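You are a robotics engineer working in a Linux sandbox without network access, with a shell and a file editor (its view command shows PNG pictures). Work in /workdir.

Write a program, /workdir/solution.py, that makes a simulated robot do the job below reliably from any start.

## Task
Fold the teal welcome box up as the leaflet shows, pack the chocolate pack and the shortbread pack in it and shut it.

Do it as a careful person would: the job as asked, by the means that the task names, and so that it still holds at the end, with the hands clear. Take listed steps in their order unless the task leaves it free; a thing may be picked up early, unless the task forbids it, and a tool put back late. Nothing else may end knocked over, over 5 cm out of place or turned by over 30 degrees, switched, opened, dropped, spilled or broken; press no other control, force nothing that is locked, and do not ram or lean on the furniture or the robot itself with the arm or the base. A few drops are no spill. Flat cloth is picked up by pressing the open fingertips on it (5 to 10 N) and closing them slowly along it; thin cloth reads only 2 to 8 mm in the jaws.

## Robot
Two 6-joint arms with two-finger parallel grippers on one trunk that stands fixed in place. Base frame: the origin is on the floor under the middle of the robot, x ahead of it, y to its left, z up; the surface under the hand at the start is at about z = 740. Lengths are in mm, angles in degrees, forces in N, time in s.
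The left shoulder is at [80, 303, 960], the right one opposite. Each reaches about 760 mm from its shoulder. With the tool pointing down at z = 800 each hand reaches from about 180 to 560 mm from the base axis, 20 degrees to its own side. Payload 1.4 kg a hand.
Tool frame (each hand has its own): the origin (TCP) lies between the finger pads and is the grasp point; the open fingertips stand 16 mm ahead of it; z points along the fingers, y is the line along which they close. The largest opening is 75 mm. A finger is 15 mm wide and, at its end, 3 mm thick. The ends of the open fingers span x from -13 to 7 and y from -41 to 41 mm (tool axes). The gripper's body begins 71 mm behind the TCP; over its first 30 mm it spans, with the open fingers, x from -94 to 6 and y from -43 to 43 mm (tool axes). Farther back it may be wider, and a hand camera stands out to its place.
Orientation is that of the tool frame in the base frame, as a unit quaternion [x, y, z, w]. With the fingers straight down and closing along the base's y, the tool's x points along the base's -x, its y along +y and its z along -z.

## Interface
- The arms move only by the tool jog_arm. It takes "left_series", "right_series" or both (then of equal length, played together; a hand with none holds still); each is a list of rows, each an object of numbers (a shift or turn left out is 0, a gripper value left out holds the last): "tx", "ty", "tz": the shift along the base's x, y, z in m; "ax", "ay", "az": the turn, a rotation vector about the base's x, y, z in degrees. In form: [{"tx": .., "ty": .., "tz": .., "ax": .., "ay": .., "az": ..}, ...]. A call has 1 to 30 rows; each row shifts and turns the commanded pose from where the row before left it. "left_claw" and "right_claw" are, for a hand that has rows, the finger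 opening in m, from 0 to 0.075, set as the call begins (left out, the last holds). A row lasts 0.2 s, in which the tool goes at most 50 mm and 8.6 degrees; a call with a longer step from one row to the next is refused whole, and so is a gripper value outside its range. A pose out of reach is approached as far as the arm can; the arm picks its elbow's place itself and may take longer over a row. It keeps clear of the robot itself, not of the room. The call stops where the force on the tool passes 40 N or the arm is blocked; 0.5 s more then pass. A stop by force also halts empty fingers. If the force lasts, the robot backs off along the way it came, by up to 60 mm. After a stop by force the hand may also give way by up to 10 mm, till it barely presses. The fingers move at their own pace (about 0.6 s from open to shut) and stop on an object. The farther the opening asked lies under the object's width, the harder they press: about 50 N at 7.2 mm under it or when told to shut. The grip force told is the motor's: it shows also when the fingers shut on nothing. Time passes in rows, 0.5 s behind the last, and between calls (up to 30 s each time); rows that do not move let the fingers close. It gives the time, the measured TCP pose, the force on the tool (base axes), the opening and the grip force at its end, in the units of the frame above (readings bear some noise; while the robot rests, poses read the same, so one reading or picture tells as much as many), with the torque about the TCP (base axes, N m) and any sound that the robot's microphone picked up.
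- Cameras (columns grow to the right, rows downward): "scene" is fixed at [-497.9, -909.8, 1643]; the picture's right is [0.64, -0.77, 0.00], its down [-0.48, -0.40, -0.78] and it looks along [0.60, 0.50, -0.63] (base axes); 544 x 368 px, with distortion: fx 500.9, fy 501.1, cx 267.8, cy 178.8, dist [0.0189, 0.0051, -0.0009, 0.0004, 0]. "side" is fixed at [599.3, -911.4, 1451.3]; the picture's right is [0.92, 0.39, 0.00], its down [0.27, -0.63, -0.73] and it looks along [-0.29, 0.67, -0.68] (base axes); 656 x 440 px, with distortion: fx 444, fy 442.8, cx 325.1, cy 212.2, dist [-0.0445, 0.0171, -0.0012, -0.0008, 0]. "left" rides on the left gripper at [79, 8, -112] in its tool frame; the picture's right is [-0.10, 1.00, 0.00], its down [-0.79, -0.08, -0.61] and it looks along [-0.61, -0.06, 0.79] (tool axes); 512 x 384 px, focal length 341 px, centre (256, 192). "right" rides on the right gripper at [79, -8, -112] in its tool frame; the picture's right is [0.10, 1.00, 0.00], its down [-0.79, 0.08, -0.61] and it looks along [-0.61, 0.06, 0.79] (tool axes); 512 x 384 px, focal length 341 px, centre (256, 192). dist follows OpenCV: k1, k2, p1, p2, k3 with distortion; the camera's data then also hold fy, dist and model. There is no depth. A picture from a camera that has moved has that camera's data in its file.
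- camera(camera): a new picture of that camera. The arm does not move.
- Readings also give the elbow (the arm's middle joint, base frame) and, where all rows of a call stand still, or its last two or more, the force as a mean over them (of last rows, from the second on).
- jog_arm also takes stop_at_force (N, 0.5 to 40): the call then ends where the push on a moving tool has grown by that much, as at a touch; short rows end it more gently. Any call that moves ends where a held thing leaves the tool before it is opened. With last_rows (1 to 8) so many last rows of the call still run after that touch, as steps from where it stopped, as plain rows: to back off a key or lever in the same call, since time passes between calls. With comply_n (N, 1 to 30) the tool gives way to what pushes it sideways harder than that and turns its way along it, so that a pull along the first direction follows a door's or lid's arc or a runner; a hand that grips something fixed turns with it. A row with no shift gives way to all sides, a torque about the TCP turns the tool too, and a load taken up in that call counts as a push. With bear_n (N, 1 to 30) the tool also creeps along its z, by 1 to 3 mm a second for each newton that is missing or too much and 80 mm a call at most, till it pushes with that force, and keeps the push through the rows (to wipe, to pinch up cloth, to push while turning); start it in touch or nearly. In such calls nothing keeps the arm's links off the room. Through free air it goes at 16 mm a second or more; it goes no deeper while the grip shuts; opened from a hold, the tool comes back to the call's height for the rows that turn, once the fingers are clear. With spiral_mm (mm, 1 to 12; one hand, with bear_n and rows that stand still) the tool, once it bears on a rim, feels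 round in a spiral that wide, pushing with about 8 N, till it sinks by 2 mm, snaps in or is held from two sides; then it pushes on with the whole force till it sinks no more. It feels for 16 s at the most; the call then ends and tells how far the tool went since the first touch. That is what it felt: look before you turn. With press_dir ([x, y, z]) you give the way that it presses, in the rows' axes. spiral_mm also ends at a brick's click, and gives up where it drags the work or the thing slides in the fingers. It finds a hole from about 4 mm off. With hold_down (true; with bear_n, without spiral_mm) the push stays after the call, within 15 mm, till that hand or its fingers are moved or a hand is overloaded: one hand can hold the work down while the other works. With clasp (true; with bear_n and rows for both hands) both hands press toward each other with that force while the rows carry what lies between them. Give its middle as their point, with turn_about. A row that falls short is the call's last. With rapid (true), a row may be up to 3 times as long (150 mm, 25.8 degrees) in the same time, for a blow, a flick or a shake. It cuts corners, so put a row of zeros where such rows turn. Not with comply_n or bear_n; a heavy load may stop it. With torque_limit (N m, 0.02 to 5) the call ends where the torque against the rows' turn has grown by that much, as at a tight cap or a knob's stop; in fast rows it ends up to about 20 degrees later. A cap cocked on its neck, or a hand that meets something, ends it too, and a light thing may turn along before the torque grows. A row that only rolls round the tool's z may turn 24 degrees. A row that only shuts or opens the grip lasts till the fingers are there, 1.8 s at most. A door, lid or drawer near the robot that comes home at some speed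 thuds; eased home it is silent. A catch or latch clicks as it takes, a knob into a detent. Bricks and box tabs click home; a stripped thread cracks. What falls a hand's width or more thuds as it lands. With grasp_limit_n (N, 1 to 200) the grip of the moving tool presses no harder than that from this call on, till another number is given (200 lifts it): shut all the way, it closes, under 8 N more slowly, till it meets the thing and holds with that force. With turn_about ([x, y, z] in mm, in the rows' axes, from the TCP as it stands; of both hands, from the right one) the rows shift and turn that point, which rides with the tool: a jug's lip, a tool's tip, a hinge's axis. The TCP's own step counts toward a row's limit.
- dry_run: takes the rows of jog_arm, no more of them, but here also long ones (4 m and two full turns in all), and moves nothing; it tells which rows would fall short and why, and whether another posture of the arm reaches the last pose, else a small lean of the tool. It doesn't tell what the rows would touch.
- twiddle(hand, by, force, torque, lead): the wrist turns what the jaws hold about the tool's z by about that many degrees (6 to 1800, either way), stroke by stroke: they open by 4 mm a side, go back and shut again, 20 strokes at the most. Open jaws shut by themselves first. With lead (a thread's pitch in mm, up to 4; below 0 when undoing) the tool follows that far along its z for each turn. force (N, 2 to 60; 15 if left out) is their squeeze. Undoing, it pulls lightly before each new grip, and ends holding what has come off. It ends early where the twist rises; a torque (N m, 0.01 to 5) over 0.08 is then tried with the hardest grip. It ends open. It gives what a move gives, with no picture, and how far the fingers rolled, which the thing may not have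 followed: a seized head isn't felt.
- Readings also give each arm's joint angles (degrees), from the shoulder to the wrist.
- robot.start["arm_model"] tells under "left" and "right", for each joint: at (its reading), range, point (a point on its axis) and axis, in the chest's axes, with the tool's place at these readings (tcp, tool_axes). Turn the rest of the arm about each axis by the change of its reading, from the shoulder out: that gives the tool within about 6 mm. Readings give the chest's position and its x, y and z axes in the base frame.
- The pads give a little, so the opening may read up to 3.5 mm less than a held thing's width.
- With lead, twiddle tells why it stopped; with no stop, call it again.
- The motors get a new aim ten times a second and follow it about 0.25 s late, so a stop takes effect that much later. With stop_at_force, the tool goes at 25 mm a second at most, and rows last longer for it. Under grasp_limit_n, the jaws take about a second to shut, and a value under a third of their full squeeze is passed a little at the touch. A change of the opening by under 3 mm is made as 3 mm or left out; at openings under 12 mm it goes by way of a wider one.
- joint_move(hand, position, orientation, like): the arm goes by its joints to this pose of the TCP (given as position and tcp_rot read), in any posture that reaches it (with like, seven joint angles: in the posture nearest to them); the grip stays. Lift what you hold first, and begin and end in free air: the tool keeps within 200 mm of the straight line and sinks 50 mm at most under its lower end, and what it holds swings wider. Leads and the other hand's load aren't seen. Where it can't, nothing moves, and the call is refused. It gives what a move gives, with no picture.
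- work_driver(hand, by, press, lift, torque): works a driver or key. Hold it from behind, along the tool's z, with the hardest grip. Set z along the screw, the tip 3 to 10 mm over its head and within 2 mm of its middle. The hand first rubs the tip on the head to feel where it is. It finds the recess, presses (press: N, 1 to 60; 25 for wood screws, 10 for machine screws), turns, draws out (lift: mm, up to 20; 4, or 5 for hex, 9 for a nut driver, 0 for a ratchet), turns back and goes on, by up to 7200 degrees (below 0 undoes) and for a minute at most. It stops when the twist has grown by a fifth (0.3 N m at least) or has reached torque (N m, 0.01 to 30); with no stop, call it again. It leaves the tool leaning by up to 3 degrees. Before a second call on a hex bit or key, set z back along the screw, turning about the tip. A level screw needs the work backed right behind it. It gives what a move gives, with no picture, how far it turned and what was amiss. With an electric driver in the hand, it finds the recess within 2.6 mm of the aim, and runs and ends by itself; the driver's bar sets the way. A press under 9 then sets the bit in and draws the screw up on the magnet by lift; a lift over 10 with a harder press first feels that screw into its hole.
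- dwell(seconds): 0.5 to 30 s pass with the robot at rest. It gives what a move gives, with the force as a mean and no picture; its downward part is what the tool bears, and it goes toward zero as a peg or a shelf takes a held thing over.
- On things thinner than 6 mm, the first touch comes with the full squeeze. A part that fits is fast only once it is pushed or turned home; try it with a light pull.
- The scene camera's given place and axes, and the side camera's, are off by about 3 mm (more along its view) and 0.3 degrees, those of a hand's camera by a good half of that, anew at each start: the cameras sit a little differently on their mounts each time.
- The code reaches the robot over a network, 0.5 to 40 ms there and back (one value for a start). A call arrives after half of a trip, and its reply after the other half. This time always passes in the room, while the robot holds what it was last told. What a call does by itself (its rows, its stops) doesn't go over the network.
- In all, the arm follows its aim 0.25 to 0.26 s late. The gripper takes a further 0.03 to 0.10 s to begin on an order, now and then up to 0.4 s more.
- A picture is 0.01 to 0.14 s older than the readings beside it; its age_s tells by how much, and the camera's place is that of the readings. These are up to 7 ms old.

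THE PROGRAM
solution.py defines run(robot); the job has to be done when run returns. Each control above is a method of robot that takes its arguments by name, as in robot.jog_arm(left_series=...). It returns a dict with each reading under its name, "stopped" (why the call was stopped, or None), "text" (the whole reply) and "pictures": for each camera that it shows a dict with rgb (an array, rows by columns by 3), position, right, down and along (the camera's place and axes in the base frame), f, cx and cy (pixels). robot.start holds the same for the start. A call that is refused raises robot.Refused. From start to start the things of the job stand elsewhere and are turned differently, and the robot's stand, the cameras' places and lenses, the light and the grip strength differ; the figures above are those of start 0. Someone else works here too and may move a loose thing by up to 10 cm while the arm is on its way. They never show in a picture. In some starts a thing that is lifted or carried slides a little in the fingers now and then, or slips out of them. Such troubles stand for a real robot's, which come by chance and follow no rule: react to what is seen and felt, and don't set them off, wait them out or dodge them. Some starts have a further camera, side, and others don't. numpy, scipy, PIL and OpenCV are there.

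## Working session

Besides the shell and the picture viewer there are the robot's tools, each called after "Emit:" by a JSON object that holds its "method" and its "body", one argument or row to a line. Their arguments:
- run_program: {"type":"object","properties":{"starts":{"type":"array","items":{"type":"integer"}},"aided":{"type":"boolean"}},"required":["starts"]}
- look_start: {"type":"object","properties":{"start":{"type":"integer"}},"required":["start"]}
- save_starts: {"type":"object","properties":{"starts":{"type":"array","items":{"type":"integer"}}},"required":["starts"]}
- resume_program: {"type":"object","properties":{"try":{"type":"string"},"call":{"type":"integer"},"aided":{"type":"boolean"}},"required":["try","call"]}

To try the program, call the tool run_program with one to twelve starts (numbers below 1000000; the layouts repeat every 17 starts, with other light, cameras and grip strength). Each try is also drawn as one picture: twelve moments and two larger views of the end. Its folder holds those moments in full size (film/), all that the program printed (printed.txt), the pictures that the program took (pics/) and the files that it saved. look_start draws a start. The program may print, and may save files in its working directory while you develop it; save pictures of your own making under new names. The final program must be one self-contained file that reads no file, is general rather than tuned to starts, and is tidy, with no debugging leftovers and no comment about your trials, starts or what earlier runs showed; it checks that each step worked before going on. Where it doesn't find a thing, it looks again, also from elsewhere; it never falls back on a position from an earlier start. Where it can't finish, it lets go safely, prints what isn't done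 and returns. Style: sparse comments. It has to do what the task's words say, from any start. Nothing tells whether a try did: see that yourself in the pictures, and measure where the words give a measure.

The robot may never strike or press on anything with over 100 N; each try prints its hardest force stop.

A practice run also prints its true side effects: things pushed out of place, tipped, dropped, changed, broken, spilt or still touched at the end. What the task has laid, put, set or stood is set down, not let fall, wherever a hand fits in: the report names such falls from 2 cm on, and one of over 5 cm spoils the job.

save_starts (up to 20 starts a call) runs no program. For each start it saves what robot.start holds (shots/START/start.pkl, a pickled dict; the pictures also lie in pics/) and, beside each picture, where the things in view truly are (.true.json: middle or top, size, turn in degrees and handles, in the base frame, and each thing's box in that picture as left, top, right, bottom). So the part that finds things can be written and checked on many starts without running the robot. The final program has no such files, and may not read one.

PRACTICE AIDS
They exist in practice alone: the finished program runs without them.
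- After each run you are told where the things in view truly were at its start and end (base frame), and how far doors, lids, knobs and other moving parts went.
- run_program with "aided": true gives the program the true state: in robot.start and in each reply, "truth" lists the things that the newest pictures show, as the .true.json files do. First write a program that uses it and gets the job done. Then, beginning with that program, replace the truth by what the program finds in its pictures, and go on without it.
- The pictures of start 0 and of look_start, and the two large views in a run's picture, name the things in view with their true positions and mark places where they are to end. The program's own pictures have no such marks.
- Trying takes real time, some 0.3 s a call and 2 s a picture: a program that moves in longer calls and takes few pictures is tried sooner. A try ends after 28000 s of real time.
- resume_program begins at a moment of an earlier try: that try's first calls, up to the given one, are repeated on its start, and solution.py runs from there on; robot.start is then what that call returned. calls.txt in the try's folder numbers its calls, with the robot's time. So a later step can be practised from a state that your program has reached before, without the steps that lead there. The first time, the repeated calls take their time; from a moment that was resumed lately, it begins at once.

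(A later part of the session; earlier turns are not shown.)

```bash
cd /workdir/dev; sed -n 128,192p folds.py; cat ears.py front.py
```

```text
        roll = np.clip(angle - 80, 0, self.top)
        tilt = (angle - roll) * RAD
        if tilt < np.pi / 2:
            return roll, self.back * np.cos(roll * RAD) + self.length * np.cos(tilt) - 3
        return roll, (self.back * np.sin(angle * RAD) + HALF * (1 + np.cos(angle * RAD))) / np.sin(tilt) - 3

    def outline(self):
        rise = self.length * np.sin(self.rest * RAD) + 25
        return [(*self.pose(roll, width, height), width, self.push * (height == 0))
                for roll, width, height in ((0, self.wide, rise), (-3, self.wide, 0), (self.top, self.wide, 0),
                                            (self.top, self.wide if self.back < 12 else 12, 0))]


class Grip:
    """A panel held by its faces and taken through shapes of the box. A stage is a shape (degrees by crease, or a place),
    a lift in N that leads the hand on the way there, and the seconds for which the shape is held."""
    opening, thickness, squeeze = 30, 3.0, 0

    def __init__(self, cell, name, hand, flip, lean, shift, radius, stages, cost, held=None):
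        self.name, self.hand, self.stages, self.cost, self.options = name, hand, stages, cost, (hand, flip, lean, shift, stages[1][0])
        if name == 'front':
            self.opening, self.thickness, self.squeeze = 36, 9.7, 3
        at, axis = (np.array([*part, 0.0]) for part in PANELS[name][1:3])
        out = np.cross(UP, axis)
        self.R = frame(-out * np.cos(lean * RAD) + axis * np.sin(lean * RAD), flip * UP)
        self.tip = np.array([6.0 if self.R[:, 0] @ out < 0 else -5.0, 0, 16])
        self.p = at + np.abs(axis) * shift + radius * out + (self.thickness / 2 - HALF) * UP - self.R @ self.tip
        self.states, self.held = [cell.belief.state], held or len(stages)
        for shape, _, _ in stages:
            self.states.append(shaped(self.states[-1], shape))
        del self.states[0]

    def pose(self, state, back=0.0):
        R, t = panel_frame(state, self.name)
        return R @ (self.p - back * self.R[:, 2]) + t, R @ self.R

    def steps(self, k, degrees=6.0):
        a, b = self.states[k - 1:k + 1]
        far = np.linalg.norm(self.pose(a)[0] - self.pose(b)[0]) / 2.5
        return np.linspace(a, b, int(max(np.abs(b - a)[2:].max() / RAD, far) / degrees) + 2)[1:]

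    def approach(self):
        return [self.pose(self.states[0], back) for back in (45, 0)]

    def outline(self, shared=False):
        states = [state for k in range(1, self.held if shared else len(self.states)) for state in self.steps(k, 36)]
        return [(*pose, self.opening, 0 * UP) for pose in self.approach()] + [(*self.pose(state), 3, 0 * UP) for state in states] + [
            (*self.pose(self.states[-1], 45), 30, 0 * UP)] * (not shared or self.held == len(self.states))


class Prop(Grip):
    """A grip on a standing wall that steadies the box, and can tip it so that its lying panels come off the table."""

    def __init__(self, cell, name, tilt, force, hand, flip, lean, shift):
        super().__init__(cell, name, hand, flip, lean, shift, 24, [({}, 0, 0), (tilt, 0, 0), ({'pitch': 0, 'roll': 0}, 0, 0)],
                         abs(lean) / 200 + abs(shift) / 500)
        self.force = force

    def bearing(self, state):
        """Flat on the table, the box is pressed down: by the push near the wall, and by a lean of the wall beyond it."""
        if state[-2:].any():
            return (*self.pose(np.r_[self.states[0][:-2], state[-2:]]), 0 * UP)
        return (*self.pose(shaped(self.states[0], {'front': 94})), -self.force * UP)

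    def stance(self):
from folds import *


class Ears(Folder):
    def tow(self, place):
        """Slide the box to another place by a wall that stands."""
        now = self.belief.place
        place = np.r_[place[:2], now[2] + (place[2] - now[2] + np.pi) % (2 * np.pi) - np.pi]
        walls = ['front'] if self.belief.angle('inner') > 70 else [name for name in ('side+', 'side-') if self.belief.angle(name) > 60]
        self.locate(self.work([Grip(self, name, hand, flip, lean, shift, 25, [({}, 0, 0), ({'place': place}, 0, 0)], abs(lean) / 200 + abs(shift) / 300)
                               for name in walls for hand in SIGN for flip in (1, -1) for lean in (-30, -15, 0, 15, 30)
                               for shift in (-30, 0, 30)], NAMES, 'move the box'))

    def arranged(self, make, skip, places):
        """The moves that make gives once the box stands where one of them fits well: here, or at one of the places."""
        here, fits = self.belief.place.copy(), []
        places = [here] + [np.array([x, y, yaw * RAD]) for x, y, yaw in places]
        for place in places:
            self.belief.place[:] = place
            fits.append(max([0] + [min(move.fit, 0.6) for move in self.choose(make(), skip)]))
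            if fits[-1] == 0.6:
                break
        self.belief.place[:] = here
        self.note('arranged', None, np.round(fits, 2))
        if np.argmax(fits):
            self.tow(places[np.argmax(fits)])
        return make()

    def twists(self, name, hand, shift, radii, leans):
        """Grips from the upper end of a panel's crease, which turn it over by the wrist."""
        low, down = self.belief.angle(name), -np.sign(Crease(self.belief.state, name, 0).axis[2])
        return [Grip(self, name, hand, flip, down * (90 - lean), shift, radii[flip * down > 0],
                     [({}, 0, 0), ({name: high}, 0, 8), ({name: sets_to(high) + 3}, 0, 0)], abs(lean) / 200 + (142 - high) / 40)
                for flip in (1, -1) for high in (142, 132, 115, 95, 75, 60) for lean in leans if sets_to(high) > low + 4]

    def fold_ear(self, name):
        hand = 'left' if 'front' in name else 'right'
        grips = self.twists(name, hand, 117 if '+' in name else -117, {True: 37, False: 26}, range(-30, 46, 15))
        spots = [(x, y) for x in (-40, 40) for y in (-106, -50, 50, 106, 190)]
        return self.check(self.work(grips, carried_by('side' + name[-1]), f'turn the {name}', self.presses(OTHER[hand], spots, 10)), name)
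from ears import *


class Roll(Crease):
    """One fingertip pushes the inner wall over and down; then the other backs the front wall and the jaws close."""
    reach, wide = 36.0, 54.0

    def __init__(self, cell, hand, flip, lean, tilt):
        super().__init__(cell.belief.state, 'front', 0)
        self.hand, self.flip, self.tilt, self.options = hand, flip, tilt, (hand, flip, lean, tilt)
        self.R = frame(-UP + np.tan(lean * RAD) * self.axis, -flip * self.out)
        self.tip = np.array([lowest_corner(self.R, [0])[0], flip * self.wide / 2, 16])
        self.start = cell.belief.angle('front'), cell.belief.angle('top') + cell.belief.angle('inner')
        self.cost = abs(lean) / 200 + abs(tilt - 30) / 60

    def touch(self, front, bend, gap=0.0):
        reach = np.interp(front, (40, 90), (24, self.reach))
        return (self.origin + 49.2 * self.along(front) + 6.7 * self.along(front + np.clip(bend - 8, 0, 90)) +
                reach * self.along(front + bend) - (HALF + gap) * self.along(front + bend + 90))

    def pose(self, front, bend, gap=0.0):
        R = rot(-self.axis * self.tilt * np.clip((125 - bend) / 65, 0, 1) * RAD) @ self.R
        return self.touch(front, bend, gap) - R @ self.tip, R

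    def clamp(self, width, inside, height=18.0):
        """The inner fingertip so far inside the front wall's crease."""
        return self.origin - inside * self.out + height * UP - self.R @ [self.tip[0], self.flip * width / 2, 16], self.R

    def outline(self, shared=False):
        return [(*self.pose(*self.start, 30), self.wide, 0 * UP), (*self.clamp(12, 10), 12, -3 * UP)] + [
            (*self.pose(90, bend), self.wide, -12 * UP) for bend in (60, 95, 140)]


class Front(Ears):
    def raise_front(self):
        """Carry the front wall up by the inner wall's edge, and then bend it well over at its top."""
        rest = self.belief.angle('top') + self.belief.angle('inner')
        grips = [Scoop(self, 'top', rest, 'left', flip, lean, 0,
                       [({'top': low}, 0, 0), ({'top': 77}, 0, 0), ({'front': 90, 'top': 12}, 3, 7), ({'front': 50, 'top': 52}, 0, 0),
                        ({'front': 26, 'top': high}, -2, 8), ({'front': 40, 'top': 62, 'inner': 5}, 0, 0)],
                       abs(lean) / 200 + (low - high) / 60, 4)
                 for flip in (1, -1) for low in (65, 72) for high in (109, 116, 122) for lean in range(-45, 46, 15)]
        return self.check(self.work(grips, FRONT, 'raise the front', self.presses('right', [(x, y) for x in (-30, 0, 30) for y in (-25, 0, 20)], 16)), 'front')

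    def roll_front(self):
        moves = [Roll(self, 'left', flip, lean, tilt) for flip in (1, -1) for lean in range(-30, 31, 15) for tilt in (28, 35)]
        roll, hold = self.pair(moves, NAMES, self.presses('right', [(x, y) for x in (-40, 0, 40) for y in (50, 106, 160)], 14))
        hand, (front, bend), arm = roll.hand, roll.start, self.arms[roll.hand]
        self.park(hand)
        self.hold(hold)
        self.travel(hand, *roll.pose(front, bend, 30), roll.wide)
        self.go(hand, *roll.pose(front, bend, 4), 10)
        for a in (0, 0.25, 0.5, 0.75):
            self.follow({hand: [roll.pose(front + (90 - front) * t, bend + (80 - bend) * t) for t in np.linspace(a, a + 0.25, 4)]})
            p, R = arm.pose()
            self.note('over', None, self.in_box(p + R @ roll.tip))
        force = 2.0
        for bend in (92, 104, 116, 128, 140):
            way = roll.along(bend + 180)
            for _ in range(7):
                self.follow({hand: [(*roll.pose(90, bend), force * way)]}, point=roll.tip)
                p, R = arm.pose()
                short = (roll.touch(90, bend) - p - R @ roll.tip) @ way
                self.note(f'roll {bend}', None, self.in_box(p + R @ roll.tip), f'f {force:.1f} short {short:.0f}', self.heard)
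                force = np.clip(force + np.clip(short / 5, -3, 2.5), 0, 18)
                if short < 5:
                    break
        inside = (roll.origin - p - R @ roll.tip) @ roll.out
        for width in (47, 40, 33, 27, 21, 15, 10):
            inside = min(inside - 0.5, width - HALF)
            self.follow({hand: [(*roll.clamp(width, inside), -3 * UP)]}, {hand: width})
            self.note(f'clamp {width}', hand, arm.grip, self.heard)
        self.grip(hand, 5)
        self.note('squeeze', hand, arm.grip, self.heard)
        self.wait(4)
        self.grip(hand, arm.width + 14)
        self.note('open', hand, arm.grip, self.heard)
        self.go(hand, *roll.clamp(10, 8.5, 125), 12)
        self.unhold(hold)
        self.note('off', hand)
        self.park(hand)
        for name in FRONT:
            self.belief.expect(name, 90, 4)
```

```bash
cd /workdir/dev; cat lid.py shut.py xb.py x18.py harness.py
```

```text
from front import *

LID = carried_by('back')


class Hem(Crease):
    """The open jaws slide over a crease, which lays its bent panel over toward the lid, and then close on both."""
    wide, depth = 36.0, 26.0

    def __init__(self, cell, name, flip, lean, shift, tilt):
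        super().__init__(cell.belief.state, name, shift)
        self.hand, self.options, self.way = 'right', (flip, lean, shift, tilt), self.along(180 - tilt)
        self.R = frame(self.way * np.cos(lean * RAD) + self.axis * np.sin(lean * RAD), flip * self.along(90 - tilt))
        self.tip = np.array([6.0 if self.R[:, 0] @ self.way > 0 else -5.0, 0, 16])
        self.cost = abs(lean) / 300 + abs(tilt - 15) / 100 + 2 * (self.tip[0] < 0 and abs(lean) > 46)

    def pose(self, depth):
        return self.origin + depth * self.way - self.R @ self.tip, self.R

    def outline(self, shared=False):
        return [(*self.pose(depth), width, 0 * UP) for depth, width in ((-45, self.wide), (self.depth, self.wide), (self.depth, 16))]


class Lid(Front):
    def seat_front(self):
        moves = [Press(self, hand, 0, -78.1, 52.2, 60, flip, lean) for hand in SIGN for flip in (1, -1) for lean in (-20, -10, 0, 10, 20)]
        press = self.best(moves, NAMES, 'press the front wall home')
        hand = press.hand
        self.travel(hand, press.p + 30 * UP, press.R, 60)
        self.land(hand, press.p, press.R, press.tip)
        for force in (5, 10, 15, 20, 24):
            self.follow({hand: [(press.p, press.R, -force * UP)]}, point=press.tip)
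            self.note(f'press {force}', hand, self.arms[hand].force, self.heard)
        self.wait(8)
        self.unhold(press)
        self.note('off', hand)

    def raise_back(self):
        """Roll the tray over its back edge, so that the table folds the back wall up against it."""
        grip = self.best([Grip(self, 'front', 'right', flip, lean, shift, 22,
                               [({}, 0, 0), ({'pitch': -high}, 0, 0), ({'pitch': 0, 'back': sets_to(high)}, 0, 0)],
                               abs(lean) / 200 + abs(shift) / 500 - high / 40)
                          for flip in (1, -1) for lean in range(-45, 46, 15) for shift in (0, -25, 25) for high in (60, 70, 80, 88)],
                         FRONT, 'roll the tray over')
        hand, (p, R) = grip.hand, grip.pose(grip.states[0])
        if self.seize(grip):
            edge = (self.spot(0, 81.5) - p) @ R
            for part in np.array_split(grip.steps(1, 1.5), 5):
                self.follow({hand: [(*grip.pose(state), -5 * UP) for state in part]}, point=edge)
                at, axes = self.arms[hand].pose()
                self.note('roll', hand, self.in_box(at + axes @ edge), np.degrees(rotvec(axes @ R.T)))
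            self.wait(9)
            self.follow({hand: [grip.pose(state) for state in grip.steps(2)]})
            self.belief.assume(grip.states[-1])
            self.belief.expect('lid', self.belief.angle('lid'), 3)
        self.release(grip, grip.states[0])
        return self.check(hand, 'back')

    def fold_wing(self, name):
        def grips():
            rest = self.belief.angle(name)
            return [Scoop(self, name, rest, 'right', flip, lean, 222, [({name: low}, 0, 0), ({name: high}, 0, 9), ({name: sets_to(high) + 4}, 0, 0)],
                          abs(lean) / 200 + (low - high) / 60)
                    for flip in (1, -1) for low in (50, 60) for high in (105, 120, 135) for lean in range(-60, 61, 15)]
        places = [(415, 20, 193), (400, 20, 197), (440, 20, 185)] if name == 'wing+' else [(400, 30, 158), (400, 30, 150)]
        hand = self.work(self.arranged(grips, [name], places), [name], f'turn the {name}', self.props('left', ['front'], 8))
        self.check(hand, 'back')
        return self.check(hand, name)

    def hem(self, name, places):
        def hems():
            return [Hem(self, name, flip, lean, shift, tilt) for flip in (1, -1) for lean in range(-60, 61, 15)
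                    for shift in PLACES[kind(name)] for tilt in (15, 30)]
        hem, hold = self.pair(self.arranged(hems, ['lid', name], places), ['lid', name], self.props('left', ['front'], 8))
        hand, arm = hem.hand, self.arms[hem.hand]
        self.park(hand)
        self.hold(hold)
        self.travel(hand, *hem.pose(-45), hem.wide)
        for depth in (-12, 0, 13, hem.depth):
            self.go(hand, *hem.pose(depth), 7)
            self.note(f'hem {depth}', hand)
        for width in np.arange(29, 9, -3.2):
            self.grip(hand, width, 1)
            self.note(f'hem w {width:.0f}', hand, arm.grip)
            if arm.grip > 9:
                break
        self.wait(9)
        self.note('held', hand, arm.grip)
        self.grip(hand, 50, 2)
        self.go(hand, *hem.pose(-45), 10)
        self.unhold(hold)
        self.belief.expect(name, 88, 6)
        self.check(hand, 'back')
        return self.check(hand, name)

    def fold_flap(self):
        def grips():
            rest = self.belief.angle('flap')
            return [Scoop(self, 'flap', rest, 'right', flip, lean, shift,
                          [({'flap': low}, 0, 0), ({'back': 50, 'flap': rest}, 0, 0), ({'back': 90}, 0, 8), ({'back': 50}, 0, 0),
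                           ({'back': back, 'flap': high}, 0, 8), ({'back': 40, 'flap': sets_to(high) + 3}, 0, 0)],
                          abs(lean) / 200 + (low - high - back) / 60 + abs(shift) / 1000)
                    for flip in (1, -1) for lean in range(-45, 46, 15) for shift in (0, -25, 25) for low in (20, 40)
                    for back, high in ((35, 110), (25, 110), (25, 95))]
        hand = self.work(self.arranged(grips, ['flap'], [(400, 10, 180), (400, 40, 170)]), ['flap'], 'turn the flap', self.props('left', ['front'], 8))
        self.check(hand, 'back')
        return self.check(hand, 'flap')


class Press:
    """Both open fingertips pressing on a line along the box's x."""

    def __init__(self, cell, hand, x, y, z, width, flip, lean):
        self.hand, self.width, self.push, self.options = hand, width, -22 * UP, (hand, flip, lean)
        self.R = frame(-UP + np.tan(lean * RAD) * cell.way(0, 1), flip * cell.way(1, 0))
        self.tip = lowest_corner(self.R, [0]) if abs(lean) > 5 else np.array([0, 0, 16.0])
        self.p = cell.spot(x, y, z) - self.R @ self.tip
        self.cost = give(cell, hand, (self.p, self.R), self.push) / 300

    def outline(self, shared=False):
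        return [(self.p, self.R, self.width, self.push), (self.p + 60 * UP, self.R, self.width, 0 * UP)]
from lid import *


class Pin(Hold):
    """Shut fingertips on top of the front wall, leaning away from the lid's way."""

    def __init__(self, cell, x, turn, lean, spin):
        ahead = cell.belief.place[2] / RAD + 90 + turn
        self.hand, self.push, self.options = 'left', -12 * UP, (x, turn, lean, spin)
        self.R = leaning(ahead, lean, ahead + spin)
        self.tip = lowest_corner(self.R, (-3, 3)) * [0, 1, 1]
        self.p = cell.spot(x, -77, 52.2) - self.R @ self.tip
        self.cost = abs(turn) / 150 + abs(x) / 100 + (60 - lean) / 60


class Shut:
    """The open jaws over the lid's end. One fingertip pushes the lid, whose angle counts from the table behind the box;
    near the end the other hooks the flap in."""
    hand, wide, narrow, reach, bent = 'right', 75.0, 50.0, 120.0, 114.0

    def __init__(self, cell, flip, side, x):
        self.state, self.flip, self.side, self.x, self.options = cell.belief.state, flip, side, x, (flip, side, x)
        self.rest, self.flap = cell.belief.angle('lid'), cell.belief.angle('flap')
        self.start = cell.belief.angle('back') + self.rest
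        self.across, self.back = cell.way(1, 0), cell.way(0, 1)
        self.cost = abs(side) / 150 + abs(x) / 100

    def face(self, name, angle, y, flap=0.0, upright=90.0):
        """A point on the outer face of the lid or the flap, and the way into that face."""
        back = min(angle - self.rest, upright)
        R, t = panel_frame(shaped(self.state, {'back': back, 'lid': angle - back, 'flap': flap}), name)
        return R @ [self.x, y, -HALF] + t, R[:, 2]

    def pose(self, point, jaws, width):
        """The pushing fingertip at a point, with the other one lying from it along jaws."""
        R = rot(jaws * self.side * RAD) @ frame(np.cross(self.across, jaws), self.flip * jaws)
        return point - R @ [lowest_corner(R, [0])[0] * bool(self.side), -self.flip * width / 2, 16], R

    def push(self, angle, width, gap=0.0, force=0.0):
        lean = np.interp(angle, (90, 150), (35, 16))
        point, way = self.face('lid', angle, 130.6 + self.reach)
        gap += (153 - self.reach) * max(np.tan((90 - lean - angle) * RAD), 0) if angle < 90 else 0
        return (*self.pose(point - gap * way, rot(-self.across * lean * RAD) @ -self.back, width), force * way)

    def hook(self, angle, flap):
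        tip, way = self.face('flap', angle, 283.7 + np.interp(angle, (152, 168), (29, 24)), flap, 85)
        end, down = self.face('lid', angle, 283.7, 0, 85)
        along = np.cross(self.across, down)
        depth = (tip - end) @ down
        point = tip - depth * down + along * np.sqrt(self.narrow ** 2 - depth ** 2)
        return (*self.pose(point, unit(tip - point), self.narrow), max(flap - self.flap, 0) / 14 * (self.back - 0.4 * UP) - UP)

    def short(self, arm, pose):
        """How far the hand has stayed over its place."""
        return (arm.pose()[0] - pose[0]) @ unit(pose[2])

    def outline(self, shared=False):
        angles = (140,) if shared else (self.start, 65, 90, 115, 140)
        return [(*self.push(angle, self.wide)[:2], self.wide, 0 * UP) for angle in angles] + [
            (*pose[:2], self.narrow, pose[2]) for pose in (self.hook(152, self.bent), self.hook(168, self.bent - 4), self.push(180, self.narrow, 0, 6))]


class Closer(Lid):
    def close(self):
        pins = [Pin(self, x, turn, lean, spin) for x in (-20, 20) for turn in range(-45, 46, 15) for lean in (52, 60) for spin in (90, 270)]
        shut, pin = self.pair([Shut(self, flip, side, x) for flip in (1, -1) for side in range(-30, 31, 15) for x in (-12, 12)],
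                              LID, self.choose(pins, NAMES), 8)
        hand, arm = shut.hand, self.arms[shut.hand]
        self.park(hand)
        self.hold(pin)
        p, R, _ = shut.push(shut.start, shut.wide, 12)
        self.travel(hand, p - 90 * R[:, 2], R, shut.wide)
        self.go(hand, p, R, 12)
        for a, b in ((shut.start - 2, 90), (90, 126), (126, 135), (135, 144)):
            self.follow({hand: [shut.push(angle, shut.wide, 0, 1.0 * (angle > 90)) for angle in np.arange(a + 2, b + 1, 2)]})
            self.note(f'lid {b}', hand, shut.short(arm, shut.push(b, shut.wide, 0, 1)), arm.force)
        self.follow({hand: [shut.push(angle, shut.narrow, 0, 1) for angle in (146, 149, 152)]}, {hand: shut.narrow})
        self.note('narrow', hand, shut.short(arm, shut.push(152, shut.narrow, 0, 1)))
        save(self, 'half')
        lead = np.zeros(3)
        steps = [(152, flap) for flap in np.linspace(shut.flap, shut.bent, 4)] + [(158, shut.bent - 2), (163, shut.bent - 4), (168, shut.bent - 6)]
        tip = np.array([0, shut.flip * 25, 16])
        for a, b in zip(steps, steps[1:]):
            poses = [shut.hook(*stage) for stage in np.linspace(a, b, 3)[1:]]
            for _ in range(3):
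                self.follow({hand: [(p + lead, R, force) for p, R, force in poses]}, rest=0, point=tip)
                at, axes = arm.pose()
                short = poses[-1][0] + poses[-1][1] @ tip - at - axes @ tip
                lead = np.clip(lead + 0.8 * short, -25, 25)
                self.note('hook', None, b, self.in_box(poses[-1][0] + poses[-1][1] @ tip), self.in_box(at + axes @ tip), np.degrees(rotvec(axes @ poses[-1][1].T)))
                if short @ shut.back < 3 or b[1] < 100:
                    break
                poses = poses[-1:]
        self.go(hand, *shut.push(170, shut.narrow)[:2], 8, force=-UP)
        self.note('unhooked', hand)
        for force in (2, 4, 7):
            self.follow({hand: [shut.push(180, shut.narrow, 0, force)] * 2})
            self.note(f'home {force}', hand, arm.force)
        self.wait(10)
        self.follow({hand: [shut.push(180, shut.narrow, 0, 3)] + [shut.push(180, shut.narrow, gap) for gap in (0, 15, 40, 70, 100)]})
        self.note('free', hand)
        self.wait(10)
        self.note('later', hand)
        self.unhold(pin)
        self.wait(30)
        self.note('later', hand)
def _note(self, tag, P=None, *more):
    s = ''
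    if hasattr(P, 'foot'):
        A = self.arms[P.hand]; t = P.tips(A) - P.origin
        s = f"in {t[0] @ P.out:.1f} {t[0][2]:.1f} out {t[1] @ P.out:.1f} {t[1][2]:.1f} w {A.width} g {A.grip} F {A.force[2]:.0f}"
    elif hasattr(P, 'polar'):
        A = self.arms[P.hand]; t = P.at(A); a, r = P.polar(t)
        s = f"a {a:.0f} r {r:.1f} z {t[2] - TABLE:.1f} s {(t - P.origin) @ P.axis:.0f}"
    elif isinstance(P, str):
        A = self.arms[P]; p, R = A.pose(); s = f'tip {self.in_box(p + 16 * R[:, 2])} w {A.width}'
    log(self.robot.n, tag, s, *more, self.robot.tell())
Cell.note = _note
def tell_belief(J, guess={}):
    if MOCK:
        for n, a in guess.items(): J.belief.expect(n, a, 1.5)
        return
    J.snap('scene')
    for n, a in J.robot.angles().items(): J.belief.expect(n, a, 1.5)
    b = J.robot.truth['box']; d = np.array(b['centre'][:2]) - J.belief.place[:2]
    J.belief.place[:2] += d; J.belief.place[2] = b['yaw'] * RAD; J.belief.loosen(2, 1)
def tell_angles(J, guess={}):
    for n, a in (guess if MOCK else J.robot.angles()).items(): J.belief.expect(n, a, 1.5)
def tell_packs(J):
    for n, size in (('chocolate pack', (115, 50, 19)), ('shortbread pack', (110, 52, 21))):
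        t = J.robot.truth[n]; J.packs[n] = Pack(size, t['centre'], t['yaw'] * RAD)
def move_to(J, x, y, yaw=180):
    place = np.array([x, y, yaw * RAD])
    for _ in range(3):
        d = place - J.belief.place; d[2] = (d[2] + np.pi) % (2 * np.pi) - np.pi
        if np.hypot(*d[:2]) < 12 and abs(d[2]) < 4 * RAD: break
        hand = J.drag(place); J.locate(hand)
_check = Cell.check
def _told_check(J, hand, name, spread=10.0):
    if MOCK: J.survey(hand); return J.belief.angle(name)
    n = J.robot.n; _check(J, hand, name, spread)
    log('   seen', name, round(J.belief.angle(name)), 'true', round(J.robot.angles().get(name, -99)), 'in', J.robot.n - n, 'ck', J.robot.n); save(J, J.robot.n, False)
    return J.belief.angle(name)
Cell.check = _told_check
def fresh(cls, robot, path, hand='left'):
    J = load(cls, robot, '/workdir/runs/' + path)
    for a in J.arms.values():
        if not MOCK and a.hand + '_position' in robot.start: a.read(robot.start)
    J.belief.loosen(5, 2, 3); J.locate(hand)
    return J
def flatten(J):
    P = Poke(J, 'right', 90, 0, 10, 180); P.R = leaning(0, 10, 180); st = J.belief.state
    def at(a, gap=0, f=0):
        R, t = panel_frame(shaped(st, {'back': a}), 'lid')
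        return P.pose(R @ [0, 215, HALF + gap] + t, -R[:, 2], f)
    a0 = J.belief.angle('back')
    hold = J.props('left', ['front'], 8)[0]; J.hold(hold); J.travel('right', *at(a0, 35)[:2], 0)
    J.follow({'right': [at(a0, 10)] + [at(a) for a in np.linspace(a0, 0, 12)] + [at(0, 0, 4)]})
    J.wait(10); J.follow({'right': [at(0, g) for g in (0, 10, 30, 60, 80)]})
    J.unhold(hold); J.belief.expect('back', 0, 3); J.check('right', 'back')
def run(robot):
    J = fresh(Closer, robot, '061_start10/ck_back.pkl'); robot = J.robot
    try:
        J.close()
        J.park('left'); J.park('right'); J.snap('scene'); log(robot.tell()); save(J, 'all')
    except Trouble as e: log(e)
    finally: finish(J)


import pickle as _pk, copy as _cp, os as _os
np.set_printoptions(precision=1, suppress=True, linewidth=200)
_LOG = open('log.txt', 'w'); MOCK = bool(_os.environ.get('MOCK'))
def log(*a):
    print(*a, file=_LOG, flush=True)
class Spy:
    def __init__(self, robot, n=0):
        self._r, self.n, self.start, self.Refused = robot, n, robot.start, robot.Refused
        self.truth, self.trace, self.job, self.t, self.loud, self.said = {}, [], None, 0, 0, {}
        self.note(robot.start)
    def note(self, r):
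        for t in r.get('truth') or []:
            self.truth[t['name'].replace('teal welcome ', '')] = t
    def __getattr__(self, name):
        f = getattr(self._r, name)
        def call(**k):
            r = f(**k); self.n += 1; self.note(r); self.t = r.get('time', self.t)
            extra = [l for l in r['text'].split('\n') if l and not l.startswith(('stops so far', 'time', 'left_', 'right_', 'chest', 'right joints', 'left joints', 'taken', 'stops so far'))]
            if extra:
                self.loud = getattr(self, 'loud', 0) + 1 if 'out of reach' in extra[0] else 0
                if self.loud < 4: log('   !', self.n, name, ' | '.join(extra).replace('out of reach, approached as far as the arm can', 'short')[:260])
            self.trace.append((self.n, name, k, {a: b for a, b in r.items() if a != 'pictures'}, {h: (a.cmd, a.push.copy(), a.synced) for h, a in self.job.arms.items()} if self.job else None))
            return r
        return call
    SHORT = {'right side': 'side+', 'left side': 'side-', 'right front ear': 'front ear+', 'left front ear': 'front ear-', 'right back ear': 'back ear+', 'left back ear': 'back ear-', 'front wall': 'front', 'wall top': 'top', 'inner wall': 'inner', 'back wall': 'back', 'lid': 'lid', 'lid flap': 'flap', 'right lid wing': 'wing+', 'left lid wing': 'wing-'}
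    def angles(self):
        return {s: self.truth['box ' + n]['now'] for n, s in self.SHORT.items() if 'box ' + n in self.truth}
    def tell(self):
        b = self.truth.get('box')
        if not b: return ''
        return f"T {b['centre'][0]:.0f},{b['centre'][1]:.0f} y{b['yaw']:.0f} " + (f"z{b['centre'][2]:.0f} t{b['tilt']} " if b['tilt'] or b['centre'][2] > 743 else '') + self.news()
    def news(self):
        out = {k: v for k, v in self.angles().items() if abs(v - self.said.get(k, 0)) > 1.6}; self.said.update(out)
        return ' '.join(f"{k.replace('ront ','').replace('ack ','')}={v:.0f}" for k, v in out.items())
def save(job, tag, say=True):
    d = {'arms': {h: dict(a.__dict__) for h, a in job.arms.items()}, 'x': job.belief.x, 'P': job.belief.P, 'n': job.robot.n, 'truth': job.robot.truth,
         'job': {k: v for k, v in job.__dict__.items() if k not in ('arms', 'belief', 'robot', 'packs')}, 'packs': {n: dict(p.__dict__) for n, p in job.packs.items()}}
    _pk.dump(d, open(f'ck_{tag}.pkl', 'wb'))
    if say: log('== checkpoint', tag, 'call', job.robot.n, 't', job.robot.t)
def load(cls, robot, path):
    d = _pk.load(open(path, 'rb')); job = cls.__new__(cls); job.__dict__.update(d['job'])
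    job.robot = Spy(robot, d['n']); job.robot.truth = {**d['truth'], **job.robot.truth}; job.robot.job = job; job.arms = {}
    for h, a in d['arms'].items():
        job.arms[h] = Arm.__new__(Arm); job.arms[h].__dict__.update({k: v for k, v in a.items() if not hasattr(Arm, k)})
    job.packs = {}
    for n, p in d.get('packs', {}).items(): job.packs[n] = Pack.__new__(Pack); job.packs[n].__dict__.update(p)
    job.belief = Belief(job.arms); job.belief.x, job.belief.P = d['x'], d['P']
    if MOCK: robot.adopt(job)
    return job
def finish(job):
    _pk.dump(job.robot.trace, open('trace.pkl', 'wb'))

_look = Cell.look
def _logged_look(self, name, *sweep):
    if MOCK: return True
    pic = self.picture(name)
    _pk.dump((name, pic, {h: dict(a.__dict__) for h, a in self.arms.items()}, self.belief.x.copy(), self.belief.P.copy(), dict(self.robot.truth)), open(f'v{self.robot.n:03d}.pkl', 'wb'))
    v, share = self.belief.update(name, pic, *sweep)
    log('look', self.robot.n, name, round(share, 2), self.belief.place[:2], round(self.belief.place[2] / RAD, 1), 'err', ' '.join(f"{k.replace('ront ','').replace('ack ','')}{self.belief.angle(k) - v:+.0f}" for k, v in self.robot.angles().items() if abs(self.belief.angle(k) - v) > 2.5), '|', self.robot.tell())
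    return share > SURE
Cell.look = _logged_look
def snap(self, name):
    if MOCK: return
    pic = self.picture(name)
    _pk.dump((name, pic, {h: dict(a.__dict__) for h, a in self.arms.items()}, self.belief.x.copy(), self.belief.P.copy(), dict(self.robot.truth)), open(f'v{self.robot.n:03d}.pkl', 'wb'))
Cell.snap = snap
```

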